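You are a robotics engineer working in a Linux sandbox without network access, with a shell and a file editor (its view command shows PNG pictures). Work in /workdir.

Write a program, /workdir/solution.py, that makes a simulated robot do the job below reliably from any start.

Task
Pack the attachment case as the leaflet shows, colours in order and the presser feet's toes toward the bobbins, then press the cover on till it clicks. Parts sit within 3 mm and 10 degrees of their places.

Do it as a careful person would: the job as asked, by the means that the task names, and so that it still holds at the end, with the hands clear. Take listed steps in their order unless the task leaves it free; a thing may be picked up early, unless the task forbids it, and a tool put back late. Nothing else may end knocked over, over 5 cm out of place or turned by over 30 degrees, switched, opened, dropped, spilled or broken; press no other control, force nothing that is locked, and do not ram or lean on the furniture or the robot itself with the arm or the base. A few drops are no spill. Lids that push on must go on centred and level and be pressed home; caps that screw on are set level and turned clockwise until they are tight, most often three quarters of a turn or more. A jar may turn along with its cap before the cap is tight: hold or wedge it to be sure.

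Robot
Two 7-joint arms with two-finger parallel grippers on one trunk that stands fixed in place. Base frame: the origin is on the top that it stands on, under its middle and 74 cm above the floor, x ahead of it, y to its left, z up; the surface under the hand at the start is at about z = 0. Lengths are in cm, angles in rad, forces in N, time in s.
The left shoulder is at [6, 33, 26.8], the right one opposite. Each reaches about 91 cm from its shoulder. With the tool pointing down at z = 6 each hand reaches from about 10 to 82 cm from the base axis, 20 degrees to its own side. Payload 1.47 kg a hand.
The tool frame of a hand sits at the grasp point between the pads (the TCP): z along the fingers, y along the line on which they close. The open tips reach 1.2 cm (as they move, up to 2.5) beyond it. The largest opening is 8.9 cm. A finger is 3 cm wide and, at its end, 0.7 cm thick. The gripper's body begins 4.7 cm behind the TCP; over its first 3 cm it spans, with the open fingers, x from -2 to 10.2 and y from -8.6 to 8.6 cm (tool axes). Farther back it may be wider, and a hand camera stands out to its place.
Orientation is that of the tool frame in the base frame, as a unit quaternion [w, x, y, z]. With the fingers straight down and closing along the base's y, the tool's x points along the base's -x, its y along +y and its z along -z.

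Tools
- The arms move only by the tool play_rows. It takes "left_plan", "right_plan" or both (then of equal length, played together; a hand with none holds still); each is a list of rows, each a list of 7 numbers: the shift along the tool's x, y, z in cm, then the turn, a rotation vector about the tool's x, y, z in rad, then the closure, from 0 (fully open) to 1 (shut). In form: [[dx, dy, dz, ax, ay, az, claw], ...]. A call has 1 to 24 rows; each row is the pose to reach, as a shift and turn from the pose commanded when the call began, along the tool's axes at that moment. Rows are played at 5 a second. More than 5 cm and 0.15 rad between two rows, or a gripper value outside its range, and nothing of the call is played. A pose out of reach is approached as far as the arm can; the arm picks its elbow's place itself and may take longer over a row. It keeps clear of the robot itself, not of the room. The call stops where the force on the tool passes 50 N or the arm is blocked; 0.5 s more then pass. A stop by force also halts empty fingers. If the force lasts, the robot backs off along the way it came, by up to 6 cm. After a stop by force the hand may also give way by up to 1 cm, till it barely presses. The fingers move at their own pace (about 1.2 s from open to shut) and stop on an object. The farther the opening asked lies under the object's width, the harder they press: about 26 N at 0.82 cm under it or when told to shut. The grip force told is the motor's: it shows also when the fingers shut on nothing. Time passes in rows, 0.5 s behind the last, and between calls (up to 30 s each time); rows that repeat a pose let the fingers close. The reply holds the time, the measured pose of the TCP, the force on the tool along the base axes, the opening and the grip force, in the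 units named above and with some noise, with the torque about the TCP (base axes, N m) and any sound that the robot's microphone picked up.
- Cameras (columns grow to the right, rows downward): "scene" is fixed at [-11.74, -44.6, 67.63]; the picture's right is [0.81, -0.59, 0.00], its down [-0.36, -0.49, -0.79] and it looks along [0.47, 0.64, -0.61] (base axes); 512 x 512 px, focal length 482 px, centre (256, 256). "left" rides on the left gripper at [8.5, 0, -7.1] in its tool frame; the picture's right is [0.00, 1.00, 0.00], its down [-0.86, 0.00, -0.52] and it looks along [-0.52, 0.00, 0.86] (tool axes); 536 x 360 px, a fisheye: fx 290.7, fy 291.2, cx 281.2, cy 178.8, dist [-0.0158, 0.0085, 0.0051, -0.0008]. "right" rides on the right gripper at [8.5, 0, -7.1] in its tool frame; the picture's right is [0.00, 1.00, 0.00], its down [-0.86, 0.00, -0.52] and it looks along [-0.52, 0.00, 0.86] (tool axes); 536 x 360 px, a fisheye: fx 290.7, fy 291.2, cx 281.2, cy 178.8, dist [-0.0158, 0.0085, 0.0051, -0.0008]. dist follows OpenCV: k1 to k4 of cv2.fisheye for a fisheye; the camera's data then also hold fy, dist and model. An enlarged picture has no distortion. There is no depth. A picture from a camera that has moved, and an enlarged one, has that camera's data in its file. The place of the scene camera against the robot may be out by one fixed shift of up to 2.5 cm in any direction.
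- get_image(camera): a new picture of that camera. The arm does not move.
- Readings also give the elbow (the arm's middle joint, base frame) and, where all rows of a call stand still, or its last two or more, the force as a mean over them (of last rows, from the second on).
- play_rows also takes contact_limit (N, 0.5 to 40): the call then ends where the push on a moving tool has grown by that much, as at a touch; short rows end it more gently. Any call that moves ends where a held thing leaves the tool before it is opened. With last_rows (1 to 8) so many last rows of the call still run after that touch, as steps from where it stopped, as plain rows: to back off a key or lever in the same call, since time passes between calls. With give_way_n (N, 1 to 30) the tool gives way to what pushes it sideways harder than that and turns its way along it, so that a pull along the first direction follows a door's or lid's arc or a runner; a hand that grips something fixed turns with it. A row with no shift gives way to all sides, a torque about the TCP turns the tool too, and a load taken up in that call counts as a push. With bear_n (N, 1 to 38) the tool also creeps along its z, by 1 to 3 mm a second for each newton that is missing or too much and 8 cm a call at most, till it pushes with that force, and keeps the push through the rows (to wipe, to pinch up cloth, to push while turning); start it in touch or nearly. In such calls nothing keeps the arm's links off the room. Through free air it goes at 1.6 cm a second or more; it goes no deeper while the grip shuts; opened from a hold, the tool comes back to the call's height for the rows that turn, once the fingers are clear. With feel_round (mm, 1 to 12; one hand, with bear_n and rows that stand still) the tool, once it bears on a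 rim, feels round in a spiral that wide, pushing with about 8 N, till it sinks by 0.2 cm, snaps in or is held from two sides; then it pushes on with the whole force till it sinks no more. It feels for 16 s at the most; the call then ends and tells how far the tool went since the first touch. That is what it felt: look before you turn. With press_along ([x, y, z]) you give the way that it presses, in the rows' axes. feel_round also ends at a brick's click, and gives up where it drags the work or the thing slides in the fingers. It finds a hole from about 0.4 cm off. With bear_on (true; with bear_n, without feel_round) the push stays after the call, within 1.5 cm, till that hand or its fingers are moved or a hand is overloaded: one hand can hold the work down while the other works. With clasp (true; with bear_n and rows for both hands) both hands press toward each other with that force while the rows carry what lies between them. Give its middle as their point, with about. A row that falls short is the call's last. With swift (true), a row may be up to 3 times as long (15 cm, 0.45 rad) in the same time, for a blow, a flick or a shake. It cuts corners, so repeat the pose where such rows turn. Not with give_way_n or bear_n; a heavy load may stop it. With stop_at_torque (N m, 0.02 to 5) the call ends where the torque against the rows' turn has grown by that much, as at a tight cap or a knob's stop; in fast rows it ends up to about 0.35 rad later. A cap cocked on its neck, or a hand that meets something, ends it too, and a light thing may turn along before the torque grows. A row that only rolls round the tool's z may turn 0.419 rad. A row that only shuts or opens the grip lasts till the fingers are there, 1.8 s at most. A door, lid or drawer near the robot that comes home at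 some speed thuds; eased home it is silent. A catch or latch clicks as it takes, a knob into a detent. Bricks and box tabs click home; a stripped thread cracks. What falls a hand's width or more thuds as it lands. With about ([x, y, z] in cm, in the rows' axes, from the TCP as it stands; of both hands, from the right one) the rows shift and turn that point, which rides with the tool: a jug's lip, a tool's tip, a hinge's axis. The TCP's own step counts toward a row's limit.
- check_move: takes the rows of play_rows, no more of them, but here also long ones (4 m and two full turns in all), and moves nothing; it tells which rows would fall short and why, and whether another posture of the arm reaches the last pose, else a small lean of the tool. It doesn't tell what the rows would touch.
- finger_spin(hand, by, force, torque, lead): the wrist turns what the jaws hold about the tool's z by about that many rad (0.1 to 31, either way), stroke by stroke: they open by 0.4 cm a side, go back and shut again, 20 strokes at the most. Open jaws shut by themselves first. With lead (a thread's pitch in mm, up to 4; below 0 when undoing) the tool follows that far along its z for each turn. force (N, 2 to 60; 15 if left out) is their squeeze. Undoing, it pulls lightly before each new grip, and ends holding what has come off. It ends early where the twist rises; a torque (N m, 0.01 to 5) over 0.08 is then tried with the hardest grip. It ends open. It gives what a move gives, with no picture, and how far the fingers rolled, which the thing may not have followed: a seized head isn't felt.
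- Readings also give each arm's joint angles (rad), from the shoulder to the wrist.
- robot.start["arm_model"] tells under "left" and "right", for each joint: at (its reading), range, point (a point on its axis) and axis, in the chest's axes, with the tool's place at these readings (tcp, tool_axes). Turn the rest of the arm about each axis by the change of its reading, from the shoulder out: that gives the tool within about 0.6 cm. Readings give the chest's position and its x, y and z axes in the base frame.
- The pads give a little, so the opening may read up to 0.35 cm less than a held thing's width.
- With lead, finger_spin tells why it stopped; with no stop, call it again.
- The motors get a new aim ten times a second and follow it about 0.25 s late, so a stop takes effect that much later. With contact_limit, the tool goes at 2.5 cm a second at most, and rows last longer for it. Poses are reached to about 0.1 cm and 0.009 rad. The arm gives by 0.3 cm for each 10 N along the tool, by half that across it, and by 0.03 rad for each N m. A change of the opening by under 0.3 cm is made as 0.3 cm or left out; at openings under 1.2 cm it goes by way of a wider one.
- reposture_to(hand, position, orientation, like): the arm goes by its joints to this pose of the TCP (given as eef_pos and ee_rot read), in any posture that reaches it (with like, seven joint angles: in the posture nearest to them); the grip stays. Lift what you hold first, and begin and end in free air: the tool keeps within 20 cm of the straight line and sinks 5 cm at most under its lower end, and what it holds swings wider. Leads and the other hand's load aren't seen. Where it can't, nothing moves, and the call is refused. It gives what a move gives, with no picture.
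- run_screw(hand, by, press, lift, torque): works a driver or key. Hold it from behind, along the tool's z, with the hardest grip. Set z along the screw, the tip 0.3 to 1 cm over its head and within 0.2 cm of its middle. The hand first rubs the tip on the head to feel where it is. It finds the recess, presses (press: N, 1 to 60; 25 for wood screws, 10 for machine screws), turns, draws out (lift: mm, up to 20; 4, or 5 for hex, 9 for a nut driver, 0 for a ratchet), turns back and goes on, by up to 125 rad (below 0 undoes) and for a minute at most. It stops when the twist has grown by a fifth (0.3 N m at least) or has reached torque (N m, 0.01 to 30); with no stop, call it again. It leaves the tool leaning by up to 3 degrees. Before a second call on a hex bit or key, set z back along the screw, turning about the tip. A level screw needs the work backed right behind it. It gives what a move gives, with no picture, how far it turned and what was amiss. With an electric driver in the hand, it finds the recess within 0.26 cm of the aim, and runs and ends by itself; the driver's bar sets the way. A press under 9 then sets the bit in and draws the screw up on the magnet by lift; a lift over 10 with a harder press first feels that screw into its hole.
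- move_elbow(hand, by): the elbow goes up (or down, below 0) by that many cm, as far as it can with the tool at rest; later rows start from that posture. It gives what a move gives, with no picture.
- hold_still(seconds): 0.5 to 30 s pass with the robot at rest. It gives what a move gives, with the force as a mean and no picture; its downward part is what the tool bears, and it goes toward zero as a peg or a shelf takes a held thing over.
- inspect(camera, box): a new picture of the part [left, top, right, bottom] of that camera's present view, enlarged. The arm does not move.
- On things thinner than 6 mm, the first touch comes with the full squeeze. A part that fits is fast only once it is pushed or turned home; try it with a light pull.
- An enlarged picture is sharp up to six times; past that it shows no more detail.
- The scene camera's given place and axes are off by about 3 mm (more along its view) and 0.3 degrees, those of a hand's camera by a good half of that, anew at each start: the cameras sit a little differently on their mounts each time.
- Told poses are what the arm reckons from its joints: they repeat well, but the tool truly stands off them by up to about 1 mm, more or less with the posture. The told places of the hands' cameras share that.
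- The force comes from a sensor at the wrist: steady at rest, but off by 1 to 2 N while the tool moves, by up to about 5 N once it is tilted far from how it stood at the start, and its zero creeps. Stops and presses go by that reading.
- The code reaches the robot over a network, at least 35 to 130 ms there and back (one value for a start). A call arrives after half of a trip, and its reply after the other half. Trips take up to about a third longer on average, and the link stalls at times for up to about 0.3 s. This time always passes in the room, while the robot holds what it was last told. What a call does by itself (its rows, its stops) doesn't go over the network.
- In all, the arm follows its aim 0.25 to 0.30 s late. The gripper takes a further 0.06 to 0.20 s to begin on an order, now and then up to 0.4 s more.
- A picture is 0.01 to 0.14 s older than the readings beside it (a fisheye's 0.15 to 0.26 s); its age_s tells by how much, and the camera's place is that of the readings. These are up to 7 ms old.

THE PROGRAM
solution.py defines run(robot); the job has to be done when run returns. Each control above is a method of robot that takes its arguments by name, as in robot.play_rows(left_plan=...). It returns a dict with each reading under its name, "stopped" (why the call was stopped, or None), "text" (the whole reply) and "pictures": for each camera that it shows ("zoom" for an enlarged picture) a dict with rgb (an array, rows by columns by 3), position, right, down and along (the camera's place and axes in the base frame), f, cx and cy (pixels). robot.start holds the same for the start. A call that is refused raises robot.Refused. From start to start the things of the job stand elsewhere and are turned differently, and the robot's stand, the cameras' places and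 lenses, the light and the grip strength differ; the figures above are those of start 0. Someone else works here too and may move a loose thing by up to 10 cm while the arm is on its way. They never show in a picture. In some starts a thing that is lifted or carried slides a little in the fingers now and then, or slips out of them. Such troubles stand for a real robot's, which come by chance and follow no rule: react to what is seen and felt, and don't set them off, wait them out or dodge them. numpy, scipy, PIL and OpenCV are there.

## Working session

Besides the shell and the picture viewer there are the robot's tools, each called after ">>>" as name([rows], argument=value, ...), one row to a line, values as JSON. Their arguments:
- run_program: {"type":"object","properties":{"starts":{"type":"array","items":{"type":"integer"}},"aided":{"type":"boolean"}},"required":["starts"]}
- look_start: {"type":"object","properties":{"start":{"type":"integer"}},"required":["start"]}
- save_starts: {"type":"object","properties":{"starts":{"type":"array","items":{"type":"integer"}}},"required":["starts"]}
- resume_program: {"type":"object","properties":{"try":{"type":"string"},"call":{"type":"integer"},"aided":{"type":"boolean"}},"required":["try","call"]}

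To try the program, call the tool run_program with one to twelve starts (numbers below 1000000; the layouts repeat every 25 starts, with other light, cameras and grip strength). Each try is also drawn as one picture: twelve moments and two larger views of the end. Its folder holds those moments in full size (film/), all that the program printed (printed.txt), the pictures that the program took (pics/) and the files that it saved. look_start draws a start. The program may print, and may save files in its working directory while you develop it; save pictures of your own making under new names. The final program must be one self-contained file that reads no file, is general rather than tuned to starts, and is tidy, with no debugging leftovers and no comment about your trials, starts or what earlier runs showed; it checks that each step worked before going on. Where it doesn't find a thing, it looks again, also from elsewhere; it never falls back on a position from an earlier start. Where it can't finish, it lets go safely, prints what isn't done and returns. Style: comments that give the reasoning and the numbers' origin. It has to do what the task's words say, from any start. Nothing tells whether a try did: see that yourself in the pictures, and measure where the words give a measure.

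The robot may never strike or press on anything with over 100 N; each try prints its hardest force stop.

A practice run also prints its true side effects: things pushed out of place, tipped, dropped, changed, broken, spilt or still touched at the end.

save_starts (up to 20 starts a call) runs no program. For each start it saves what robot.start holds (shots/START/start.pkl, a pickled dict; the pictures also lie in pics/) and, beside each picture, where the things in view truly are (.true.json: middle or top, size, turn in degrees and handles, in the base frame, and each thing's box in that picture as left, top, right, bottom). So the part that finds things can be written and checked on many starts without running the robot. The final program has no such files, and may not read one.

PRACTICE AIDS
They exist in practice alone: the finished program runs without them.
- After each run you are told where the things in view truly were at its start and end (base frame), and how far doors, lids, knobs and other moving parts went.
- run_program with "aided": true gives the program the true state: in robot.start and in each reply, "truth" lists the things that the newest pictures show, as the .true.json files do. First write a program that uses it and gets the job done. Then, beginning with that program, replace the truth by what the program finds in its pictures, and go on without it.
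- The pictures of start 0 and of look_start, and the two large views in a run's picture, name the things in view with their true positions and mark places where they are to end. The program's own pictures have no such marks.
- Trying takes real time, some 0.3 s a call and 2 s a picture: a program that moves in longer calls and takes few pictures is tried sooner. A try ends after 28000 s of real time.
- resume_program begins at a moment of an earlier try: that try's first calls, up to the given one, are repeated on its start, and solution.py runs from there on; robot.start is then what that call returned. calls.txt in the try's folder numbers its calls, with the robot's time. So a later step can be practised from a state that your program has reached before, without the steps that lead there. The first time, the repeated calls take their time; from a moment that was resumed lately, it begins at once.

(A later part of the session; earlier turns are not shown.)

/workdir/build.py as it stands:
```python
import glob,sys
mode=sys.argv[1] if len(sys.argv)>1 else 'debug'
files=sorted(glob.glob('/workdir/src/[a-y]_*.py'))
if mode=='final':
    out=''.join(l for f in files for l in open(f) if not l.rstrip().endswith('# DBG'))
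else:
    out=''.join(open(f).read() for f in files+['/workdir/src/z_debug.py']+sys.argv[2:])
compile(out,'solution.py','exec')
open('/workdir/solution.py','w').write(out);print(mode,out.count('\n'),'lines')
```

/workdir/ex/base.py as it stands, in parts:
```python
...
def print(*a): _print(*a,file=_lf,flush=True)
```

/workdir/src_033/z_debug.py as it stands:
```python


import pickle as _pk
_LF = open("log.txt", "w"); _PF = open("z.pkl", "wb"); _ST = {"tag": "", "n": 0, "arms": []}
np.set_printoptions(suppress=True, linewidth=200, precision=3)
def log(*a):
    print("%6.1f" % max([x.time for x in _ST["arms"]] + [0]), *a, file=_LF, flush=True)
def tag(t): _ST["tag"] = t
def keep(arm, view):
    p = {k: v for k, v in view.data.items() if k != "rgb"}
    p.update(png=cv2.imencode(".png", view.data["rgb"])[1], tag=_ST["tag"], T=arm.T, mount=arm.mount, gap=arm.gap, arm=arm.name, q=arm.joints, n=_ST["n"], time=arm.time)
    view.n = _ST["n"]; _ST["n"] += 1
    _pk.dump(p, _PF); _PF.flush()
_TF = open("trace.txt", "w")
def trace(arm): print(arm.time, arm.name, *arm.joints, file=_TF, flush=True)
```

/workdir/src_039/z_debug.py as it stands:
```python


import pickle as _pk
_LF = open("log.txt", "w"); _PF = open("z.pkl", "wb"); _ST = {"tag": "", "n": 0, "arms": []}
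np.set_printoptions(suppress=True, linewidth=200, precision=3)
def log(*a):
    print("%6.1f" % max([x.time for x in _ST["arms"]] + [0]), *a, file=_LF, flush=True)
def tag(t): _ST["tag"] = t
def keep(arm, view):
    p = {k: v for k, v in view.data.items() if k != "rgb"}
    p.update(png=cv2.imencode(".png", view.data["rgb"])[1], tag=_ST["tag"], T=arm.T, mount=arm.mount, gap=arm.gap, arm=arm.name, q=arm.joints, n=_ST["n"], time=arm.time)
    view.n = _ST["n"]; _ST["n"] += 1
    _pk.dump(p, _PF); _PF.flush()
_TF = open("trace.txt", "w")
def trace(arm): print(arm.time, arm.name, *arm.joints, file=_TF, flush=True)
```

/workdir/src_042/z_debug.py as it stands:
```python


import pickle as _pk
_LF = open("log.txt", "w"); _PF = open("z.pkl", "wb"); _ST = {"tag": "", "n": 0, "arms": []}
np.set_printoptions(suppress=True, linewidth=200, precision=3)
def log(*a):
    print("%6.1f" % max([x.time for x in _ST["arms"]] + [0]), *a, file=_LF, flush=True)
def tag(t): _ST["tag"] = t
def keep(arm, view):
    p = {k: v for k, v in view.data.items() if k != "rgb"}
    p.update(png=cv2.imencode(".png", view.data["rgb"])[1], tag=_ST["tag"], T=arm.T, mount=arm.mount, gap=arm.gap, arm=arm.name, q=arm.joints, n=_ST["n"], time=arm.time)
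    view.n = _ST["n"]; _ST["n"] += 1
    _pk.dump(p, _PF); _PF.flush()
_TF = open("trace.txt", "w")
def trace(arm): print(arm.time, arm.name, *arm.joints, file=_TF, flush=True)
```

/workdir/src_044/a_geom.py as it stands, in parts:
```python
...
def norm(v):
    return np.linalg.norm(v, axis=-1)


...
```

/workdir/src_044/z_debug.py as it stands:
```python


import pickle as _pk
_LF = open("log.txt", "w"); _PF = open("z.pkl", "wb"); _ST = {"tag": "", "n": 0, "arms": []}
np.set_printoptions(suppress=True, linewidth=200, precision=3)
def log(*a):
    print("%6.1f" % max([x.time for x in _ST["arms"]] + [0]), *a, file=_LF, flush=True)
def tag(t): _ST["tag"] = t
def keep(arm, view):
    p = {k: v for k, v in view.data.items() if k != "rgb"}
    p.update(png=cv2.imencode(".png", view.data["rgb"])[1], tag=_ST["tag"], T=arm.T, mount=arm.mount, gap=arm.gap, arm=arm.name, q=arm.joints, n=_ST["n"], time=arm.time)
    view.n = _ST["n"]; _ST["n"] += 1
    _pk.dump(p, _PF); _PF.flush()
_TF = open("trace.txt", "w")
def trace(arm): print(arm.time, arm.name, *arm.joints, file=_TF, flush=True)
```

View /workdir/runs/044_start831/film.png

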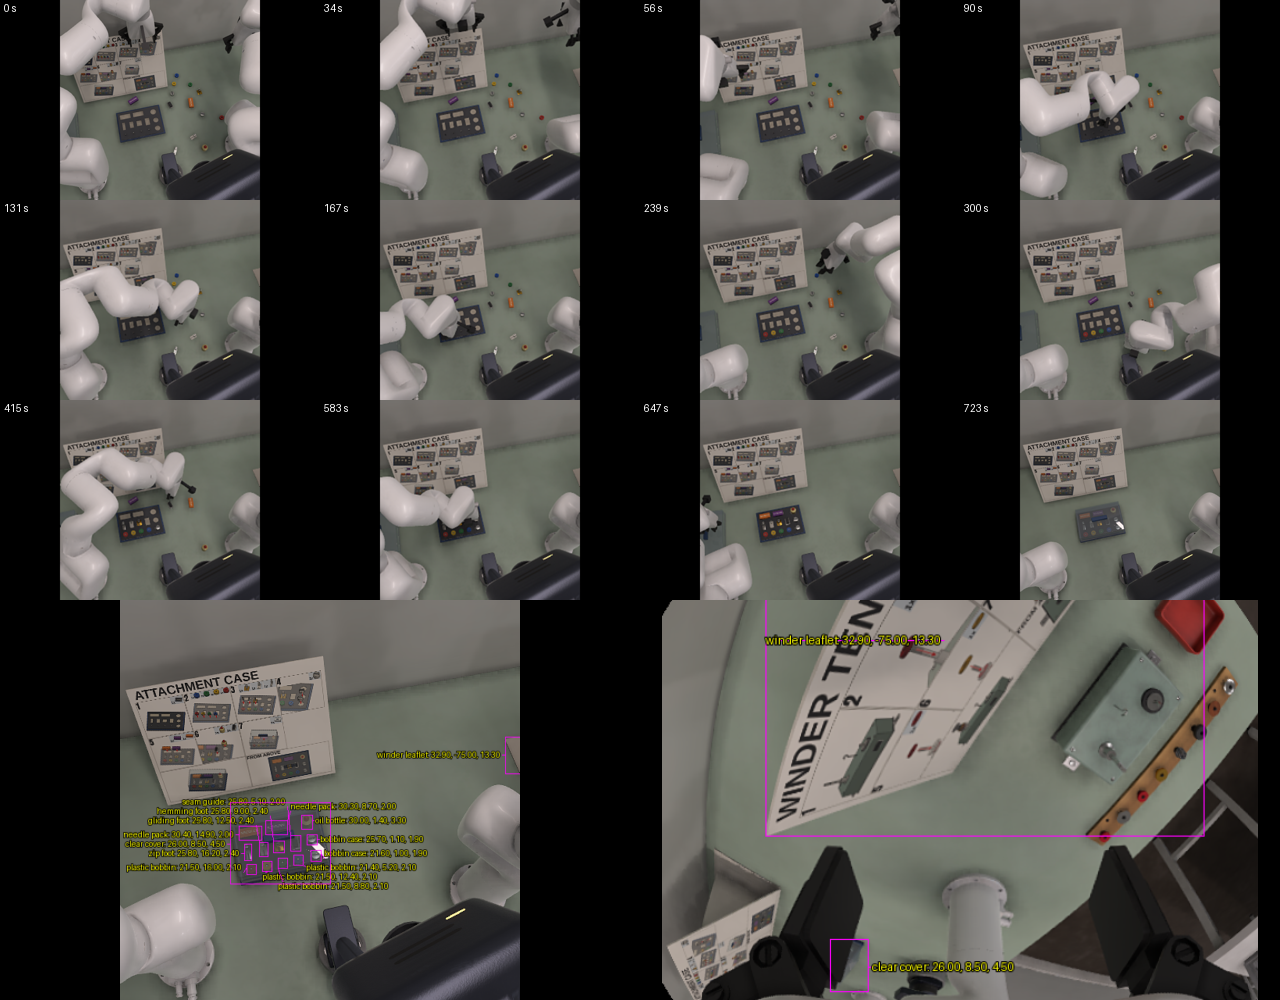

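```bash
cd /workdir && cat > t_end.py <<'E'
import numpy as np,sys
# order: 4 bobbins, 2 bobbin cases, zip, gliding, hemming, 2 packs, oil, guide, cover
SEAT=np.array([(-4.5,7.5,2.1),(-4.5,3.9,2.1),(-4.5,.3,2.1),(-4.5,-3.3,2.1),(-4.3,-7.4,1.9),(-.3,-7.4,1.9),(-.2,7.7,2.4),(-.2,4.1,2.4),(-.2,.5,2.4),(4.4,6.4,2.0),(4.4,.2,2.0),(4,-7,3.3),(-.2,-3.4,2.0),(0,0,4.5)])
for l in open(sys.argv[1]):
    n,*r=l.split('|'); a=np.array([[float(x) for x in p.split()] for p in r]); a[4:6]=a[4:6][np.argsort(a[4:6,0])]
    d=a[:,:3]-SEAT; d[:,:2]-=np.median(d[:,:2],0)
    ang=max(abs(a[6:9,3]+90).max(),abs(abs(a[[4,5,9,10,12,13],3])-90).max())
    print(n,'worst %.1f mm'%(10*np.linalg.norm(d,axis=1).max()),'turn %.0f deg'%ang,'cover z',a[-1,2])
E
cat > end044.txt <<'E'
824|21.5 16.0 2.1 0|21.5 12.4 2.1 0|21.5 8.8 2.1 0|21.5 5.2 2.1 0|25.7 1.2 1.9 -90|21.7 1.1 1.9 91|25.8 16.2 2.4 -90|25.8 12.6 2.4 -90|25.8 9.0 2.4 -90|30.4 14.9 2.0 -90|30.4 8.7 2.0 -90|30.0 1.5 3.3 0|25.8 5.1 2.0 90|26.0 8.5 4.5 90
825|31.5 31.0 2.1 0|31.5 27.4 2.1 0|31.5 23.8 2.1 0|31.5 20.2 2.1 0|35.7 16.1 1.9 90|31.8 16.1 1.9 -90|35.8 31.2 2.4 -89|35.9 27.6 2.4 -90|35.8 23.9 2.4 -90|40.4 29.9 2.0 90|40.4 23.7 2.0 -90|40.0 16.5 3.3 0|35.8 20.1 2.0 90|36.0 23.5 4.5 -90
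826|31.4 31.1 2.1 0|31.4 27.5 2.1 0|31.4 23.8 2.1 0|31.4 20.2 2.1 0|35.6 16.1 1.9 -90|31.6 16.1 1.9 90|35.7 31.3 2.4 -90|35.7 27.6 2.4 -90|35.7 24.0 2.4 -90|40.3 29.9 2.0 90|40.3 23.7 2.0 -90|39.9 16.6 3.3 0|35.7 20.2 2.0 -90|35.9 23.5 4.5 90
827|31.5 31.0 2.1 0|31.5 27.4 2.1 0|31.5 23.8 2.1 0|31.5 20.2 2.1 0|35.8 16.1 1.9 90|31.7 16.1 1.9 -90|35.9 31.2 2.4 -90|35.9 27.6 2.4 -90|35.8 24.0 2.4 -90|40.5 29.9 2.0 90|40.4 23.7 2.0 -90|40.0 16.5 3.3 0|35.8 20.0 2.0 90|36.0 23.5 4.5 -90
828|26.5 -4.0 2.1 0|26.5 -7.6 2.1 0|26.5 -11.2 2.1 0|26.5 -14.8 2.1 0|26.7 -18.9 1.9 -90|30.7 -18.9 1.9 90|30.8 -3.9 2.4 -90|30.9 -7.4 2.4 -90|30.8 -11.0 2.4 -90|35.4 -5.1 2.0 -90|35.4 -11.3 2.0 -90|35.1 -18.5 3.3 0|30.8 -14.9 2.0 -90|31.0 -11.5 4.5 -90
829|26.5 26.1 2.1 0|26.4 22.4 2.1 0|26.5 18.8 2.1 0|26.5 15.3 2.1 0|30.7 11.2 1.9 90|26.7 11.2 1.9 -90|30.7 26.3 2.4 -90|30.8 22.7 2.4 -90|30.7 19.0 2.4 -90|35.3 25.0 2.0 90|35.3 18.8 2.0 -90|35.0 11.5 3.3 0|30.8 15.1 2.0 -90|31.0 18.5 4.5 -90
830|26.4 31.1 2.1 0|26.4 27.4 2.1 0|26.4 23.9 2.1 0|26.4 20.2 2.1 0|30.6 16.2 1.9 90|26.6 16.1 1.9 -90|30.8 31.3 2.4 -90|30.7 27.7 2.4 -90|30.8 24.0 2.4 -90|35.3 30.0 2.0 90|35.3 23.7 2.0 90|34.9 16.6 3.3 0|30.8 20.1 2.0 -90|30.9 23.6 4.5 -90
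831|21.5 16.0 2.1 0|21.5 12.4 2.1 0|21.5 8.8 2.1 0|21.4 5.2 2.1 0|25.7 1.1 1.9 90|21.6 1.0 1.9 90|25.8 16.2 2.4 -90|25.8 12.5 2.4 -90|25.8 9.0 2.4 -90|30.4 14.9 2.0 -90|30.3 8.7 2.0 90|30.0 1.4 3.3 0|25.8 5.1 2.0 -90|26.0 8.5 4.5 90
832|31.5 31.0 2.1 0|31.5 27.4 2.1 0|31.5 23.8 2.1 0|31.5 20.2 2.1 0|31.8 16.1 1.9 -90|35.7 16.1 1.9 90|35.8 31.1 2.4 -90|35.9 27.5 2.4 -90|35.8 23.9 2.4 -90|40.5 29.9 2.0 90|40.4 23.8 2.0 90|40.0 16.5 3.3 0|35.8 20.2 2.0 90|36.0 23.5 4.5 -90
833|26.5 26.0 2.1 0|26.5 22.4 2.1 0|26.5 18.8 2.1 0|26.4 15.2 2.1 0|30.7 11.1 1.9 -90|26.7 11.2 1.9 90|30.8 26.2 2.4 -90|30.7 22.6 2.4 -90|30.8 19.0 2.4 -90|35.4 24.9 2.0 -90|35.4 18.8 2.0 91|35.0 11.5 3.3 0|30.8 15.1 2.0 -89|31.0 18.5 4.5 90
834|21.5 11.0 2.1 0|21.5 7.4 2.1 0|21.5 3.7 2.1 0|21.5 0.2 2.1 0|25.7 -4.0 1.9 90|21.7 -4.0 1.9 -90|25.8 11.1 2.4 -90|25.8 7.6 2.4 -90|25.8 4.0 2.4 -90|30.4 9.9 2.0 -90|30.4 3.7 2.0 90|30.1 -3.6 3.3 0|25.8 0.1 2.0 -90|26.0 3.5 4.5 90
835|31.4 31.0 2.1 0|31.5 27.4 2.1 0|31.5 23.8 2.1 0|31.5 20.2 2.1 0|31.7 16.1 1.9 90|35.7 16.2 1.9 90|35.8 31.3 2.4 -90|35.7 27.7 2.4 -90|35.8 24.0 2.4 -90|40.4 29.9 2.0 90|40.4 23.7 2.0 -90|40.0 16.5 3.3 0|35.8 20.1 2.0 90|36.0 23.5 4.5 90
E
python t_end.py end044.txt; awk 'NR>=32 && NR<=130{printf "%s:%s:%s ",$1,$2,$4}' runs/044_start828/calls.txt
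```

```text
824 worst 1.0 mm turn 1 deg cover z 4.5
825 worst 1.0 mm turn 1 deg cover z 4.5
826 worst 1.0 mm turn 0 deg cover z 4.5
827 worst 1.0 mm turn 0 deg cover z 4.5
828 worst 1.0 mm turn 0 deg cover z 4.5
829 worst 1.4 mm turn 0 deg cover z 4.5
830 worst 1.4 mm turn 0 deg cover z 4.5
831 worst 1.4 mm turn 0 deg cover z 4.5
832 worst 1.4 mm turn 0 deg cover z 4.5
833 worst 1.0 mm turn 1 deg cover z 4.5
834 worst 1.4 mm turn 0 deg cover z 4.5
835 worst 1.4 mm turn 0 deg cover z 4.5
32:42.8:get_image 33:43.1:inspect 34:43.4:inspect 35:44.8:inspect 36:46.0:inspect 37:47.2:inspect 38:48.6:check_move 39:52.1:play_rows 40:52.2:get_image 41:52.9:check_move 42:56.4:play_rows 43:56.5:get_image 44:58.5:reposture_to 45:59.5:reposture_to 46:59.9:check_move 47:63.4:play_rows 48:63.5:get_image 49:64.6:check_move 50:69.2:play_rows 51:71.1:play_rows 52:71.2:get_image 53:72.5:check_move 54:75.5:play_rows 55:75.6:get_image 56:75.9:inspect 57:81.6:check_move 58:84.7:play_rows 59:85.8:reposture_to 60:86.9:reposture_to 61:87.1:check_move 62:88.9:play_rows 63:90.1:reposture_to 64:91.2:reposture_to 65:93.5:play_rows 66:93.6:inspect 67:93.9:check_move 68:96.8:play_rows 69:96.9:inspect 70:97.2:check_move 71:99.8:play_rows 72:99.9:inspect 73:100.2:check_move 74:102.9:play_rows 75:103.0:inspect 76:104.3:reposture_to 77:104.5:check_move 78:107.2:play_rows 79:107.3:inspect 80:107.7:check_move 81:110.8:play_rows 82:111.8:reposture_to 83:112.9:reposture_to 84:114.8:play_rows 85:114.9:inspect 86:116.0:play_rows 87:118.5:play_rows 88:120.4:play_rows 89:123.2:play_rows 90:128.8:play_rows 91:129.9:play_rows 92:133.7:play_rows 93:135.3:play_rows 94:137.0:play_rows 95:138.3:play_rows 96:139.4:reposture_to 97:140.5:reposture_to 98:140.6:check_move 99:142.5:play_rows 100:142.6:get_image 101:142.8:inspect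 102:144.3:check_move 103:146.0:play_rows 104:146.1:inspect 105:146.2:check_move 106:150.3:play_rows 107:150.4:inspect 108:151.8:check_move 109:153.9:play_rows 110:154.0:inspect 111:155.1:play_rows 112:157.4:play_rows 113:159.2:play_rows 114:164.2:play_rows 115:165.8:play_rows 116:165.9:inspect 117:166.2:inspect 118:167.6:play_rows 119:171.3:play_rows 120:172.7:play_rows 121:174.2:play_rows 122:174.3:inspect 123:175.9:play_rows 124:176.1:check_move 125:180.4:play_rows 126:180.5:inspect 127:181.6:play_rows 128:183.9:play_rows 129:185.8:play_rows 130:189.9:play_rows 
```

```bash
cd /workdir && python build.py debug
```

```text
debug 2623 lines
```

>>> run_program(starts=[828])

```text
start 828: the program ran to its end; ended at 753 s after 473 calls; force stops 0; side effects: none; picture: runs/045_start828/film.png
truly, at the start (base frame, cm): plastic bobbin middle [36.8, -36.1, 0.5], turned 25.0 degrees; plastic bobbin middle [40.6, -55.4, 0.5], turned -89.0 degrees; plastic bobbin middle [54.4, -36.9, 0.5], turned -165.0 degrees; bobbin case middle [19.3, -41.0, 0.7], turned 99.0 degrees; bobbin case middle [40.0, -44.4, 0.7], turned 173.0 degrees; zip foot middle [31.5, -38.8, 1.2], turned -19.0 degrees; gliding foot middle [22.7, -34.6, 1.2], turned -65.0 degrees; hemming foot middle [49.5, -34.7, 1.2], turned -122.0 degrees; needle pack middle [33.6, -29.1, 0.8], turned 101.0 degrees; needle pack middle [18.7, -2.3, 0.8], turned -136.0 degrees; oil bottle middle [14.6, -21.0, 2.1], turned -59.0 degrees; seam guide middle [25.5, -50.9, 0.8], turned -115.0 degrees; clear cover middle [20.0, 14.5, 3.5], turned 23.0 degrees; case leaflet middle [52.8, -6.6, 13.3], turned -83.0 degrees; attachment case middle [31.0, -11.5, 1.3], turned -90.0 degrees
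truly, at the end (base frame, cm): plastic bobbin middle [26.5, -4.0, 2.1], turned 46.0 degrees; plastic bobbin middle [26.5, -7.6, 2.1], turned 112.0 degrees; plastic bobbin middle [26.5, -11.2, 2.1], turned 2.0 degrees; plastic bobbin middle [26.5, -14.8, 2.1], turned -74.0 degrees; bobbin case middle [26.7, -18.9, 1.9], turned -90.0 degrees; bobbin case middle [30.7, -18.9, 1.9], turned 90.0 degrees; zip foot middle [30.9, -3.8, 2.4], turned -90.0 degrees; gliding foot middle [30.7, -7.5, 2.4], turned -90.0 degrees; hemming foot middle [30.8, -11.0, 2.4], turned -90.0 degrees; needle pack middle [35.3, -5.1, 2.0], turned -90.0 degrees; needle pack middle [35.4, -11.3, 2.0], turned -90.0 degrees; oil bottle middle [35.0, -18.5, 3.3], turned -59.0 degrees; seam guide middle [30.8, -14.9, 2.0], turned -90.0 degrees; clear cover middle [31.0, -11.5, 4.5], turned -90.0 degrees; winder leaflet middle [37.9, -95.0, 13.3], turned -90.0 degrees; felt washer middle [0.5, -78.2, 1.9], turned -90.0 degrees
red bobbin: the arm fell short of its way
gliding foot: it is not where it was
All parts are packed, and the cover has clicked home.
```

```bash
cd /workdir; awk '$1>100 && $1<185' runs/045_start828/log.txt | cut -c1-200 | head -40; echo; awk '$1>105 && $1<145 {printf "%.1f %s",$1,$2; for(i=3;i<=9;i++) printf " %.2f",$i; print ""}' runs/045_start828/trace.txt; grep -A17 " survey " runs/045_start828/log.txt | head -6
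```

```text
 101.8 case fit 33 0.90 [ 31.018 -11.761   0.158] [ 0.001 -0.001  0.001]
 103.3 elbow right 0.22 0.00 [ 1.079 -0.421 -0.288] [ 0.775 -0.403  0.   ] [ 0.01  -0.01   0.034]
 106.3 case fit 34 0.92 [ 31.332 -11.558   0.01 ] [ 0.001  0.001 -0.001]
 106.3 mount 5 [  0.069  -0.338  -0.058  -0.001   0.     -0.001  31.024 -11.442   0.025  -1.57 ] [0.573 0.409 0.883 0.232 0.609 0.386]
 106.3 option right red bobbin cost 4.2 w 2.09 1.4 lean 0.50 put -0.50 twists 0.20 1.00 goal [ 49.5 -45.5   0. ] 15
 112.0 elbow right 1.46 0.01 [ 0.826 -0.756  0.426] [ 1.189 -0.696  0.033] [ 0.012 -0.012  0.007]
 113.8 pick fit 35 0.88 [ 0.373 -0.15  -0.005] -0.0
 119.4 gripped 2.07 [-0.036  0.02   0.   ] [0.1 0.2 0.1]
 119.4 carry 27 top 5.2
 122.2 MISHAP red bobbin the arm fell short of its way
 122.2 rollout failed ('room', array([ 6.6, 17.3, 39.9, 12.2, 25.7]), array([7., 7., 7., 7., 7.]))
 122.2 rollout failed ('room', array([ 6.6, 17.3, 39.9, 14.3, 25.7]), array([7., 7., 7., 7., 7.]))
 122.2 rollout failed ('room', array([ 6.6, 17.3, 39.9, 13.6, 25.7]), array([7., 7., 7., 7., 7.]))
 122.2 rollout failed ('room', array([ 6.6, 17.3, 39.9, 14.4, 25.7]), array([7., 7., 7., 7., 7.]))
 122.2 rollout failed ('room', array([ 6.6, 17.3, 39.9, 18.4, 25.3]), array([7., 7., 7., 7., 7.]))
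 122.2 rollout failed ('room', array([ 6.6, 17.3, 39.9, 18.3, 25.7]), array([7., 7., 7., 7., 7.]))
 122.2 rollout failed ('room', array([ 6.6, 17.3, 39.9, 18.4, 25. ]), array([7., 7., 7., 7., 7.]))
 122.2 rollout failed ('room', array([ 6.6, 17.3, 39.9, 18.4, 25. ]), array([7., 7., 7., 7., 7.]))
 122.2 no route right [ 15.  -25.8  10.1] [ 50.4 -45.7   5.7] [ 0.865 -0.668 -0.032  2.988 -0.103  1.317 -0.108]
 132.9 set down [ 0.028  0.06  -0.002] lean 0.00 fall -0.01
 136.2 == red bobbin False
 139.7 elbow right 0.29 0.00 [ 0.298  0.412 -0.415] [-0.073  0.384  0.002] [ 0.01   0.02  -0.005]
 141.7 speck [ 49.5 -45.5   0.8] zip foot 0.14 gliding foot 0.13 bobbin case 0.01 orange needle pack 0.14 seam guide 0.06 red bobbin 0.92 red bobbin 0.95
 141.7 clutter 5 (array([  28. , -103.5,    0. ]), array([ 48., -74.,  27.]))
 149.6 study red bobbin 2 0.90 at [ 49.515 -45.46    0.444] lean 0.02 lowest -0.02
 149.6 == red bobbin [ 49.51 -45.46   0.45]
 149.6 option right red bobbin cost 0.2 w 2.10 1.4 lean 0.00 put 0.00 twists -0.77 -0.96 goal [26.5 -3.9  1.6] 6
 153.2 pick fit 40 0.87 [0.033 0.012 0.018] 0.0
 159.2 gripped 2.07 [0.009 0.004 0.012] [0.1 0.1 0.1]
 159.2 carry 24 top 4.6
 165.6 case fit 41 0.87 [ 31.002 -11.462   0.062] [-0.003 -0.     0.001]
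 165.6 held fit 42 0.89 [ 0.016 -0.    -0.005] [ 0.001 -0.005  0.   ]
 171.1 probe red bobbin short 0.06 side [-0.004  0.016] [-0.1 -0.1  0.4]
 174.0 in seat red bobbin 43 1.00 0.03 
 174.0 == yellow bobbin [ 36.46 -36.     0.46]
 175.8 option right yellow bobbin cost 0.6 w 2.10 1.4 lean 0.00 put 0.00 twists 0.10 0.68 goal [26.5 -7.6  1.6] 17
 180.3 pick fit 44 0.91 [ 0.405 -0.098  0.019] -0.0

106.3 right 0.90 -0.09 -0.40 2.38 0.26 1.16 -2.54
109.8 right 0.83 -0.76 0.43 2.92 0.14 1.13 -0.78
110.9 right 1.01 -0.71 0.22 2.92 -0.01 1.12 -0.65
112.0 right 1.19 -0.70 0.03 2.91 -0.13 1.13 -0.54
113.8 right 1.23 -0.33 0.26 2.86 0.03 1.10 -0.14
115.1 right 1.22 -0.32 0.25 2.89 0.02 1.06 -0.15
117.5 right 1.20 -0.25 0.26 2.96 -0.00 0.92 -0.14
119.4 right 1.20 -0.25 0.26 2.96 -0.00 0.92 -0.14
122.2 right 0.86 -0.61 -0.04 3.04 -0.12 1.21 -0.10
128.0 right 0.30 0.46 -0.43 2.01 -0.16 1.10 -0.64
129.1 right 0.28 0.49 -0.42 1.97 -0.20 1.06 -0.72
132.9 right 0.27 0.53 -0.41 1.99 -0.19 1.00 -0.72
134.5 right 0.27 0.53 -0.41 1.99 -0.19 1.00 -0.72
136.2 right 0.29 0.49 -0.41 1.92 -0.19 1.12 -0.72
137.5 right 0.30 0.41 -0.41 1.89 -0.21 1.22 -0.73
138.6 right 0.12 0.39 -0.22 1.89 -0.29 1.24 -0.67
139.7 right -0.07 0.38 0.00 1.88 -0.37 1.26 -0.61
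141.7 right -0.24 0.04 0.01 2.12 0.10 0.93 -1.01
  74.5 survey 7 [ -inf -109.] [68.5 53. ] 
   case 1.00 (array([ 30.9 , -11.23,   0.33]), -90) 
   cover 1.00 (array([19.97, 14.35,  0.  ]), 22) 
   red bobbin 0.92 (array([  8.8 , -19.14,   0.  ]), 0) 
   yellow bobbin 0.92 (array([ 36.46, -36.  ,   0.01]), 0) 
   green bobbin 0.86 (array([ 40.24, -55.31,   0.01]), 0) 
```

```bash
cd /workdir && python build.py final && md5sum solution.py final_044.py
```

```text
final 2550 lines
d8cb25760c8eed446194712ac754e8de  solution.py
d8cb25760c8eed446194712ac754e8de  final_044.py
```

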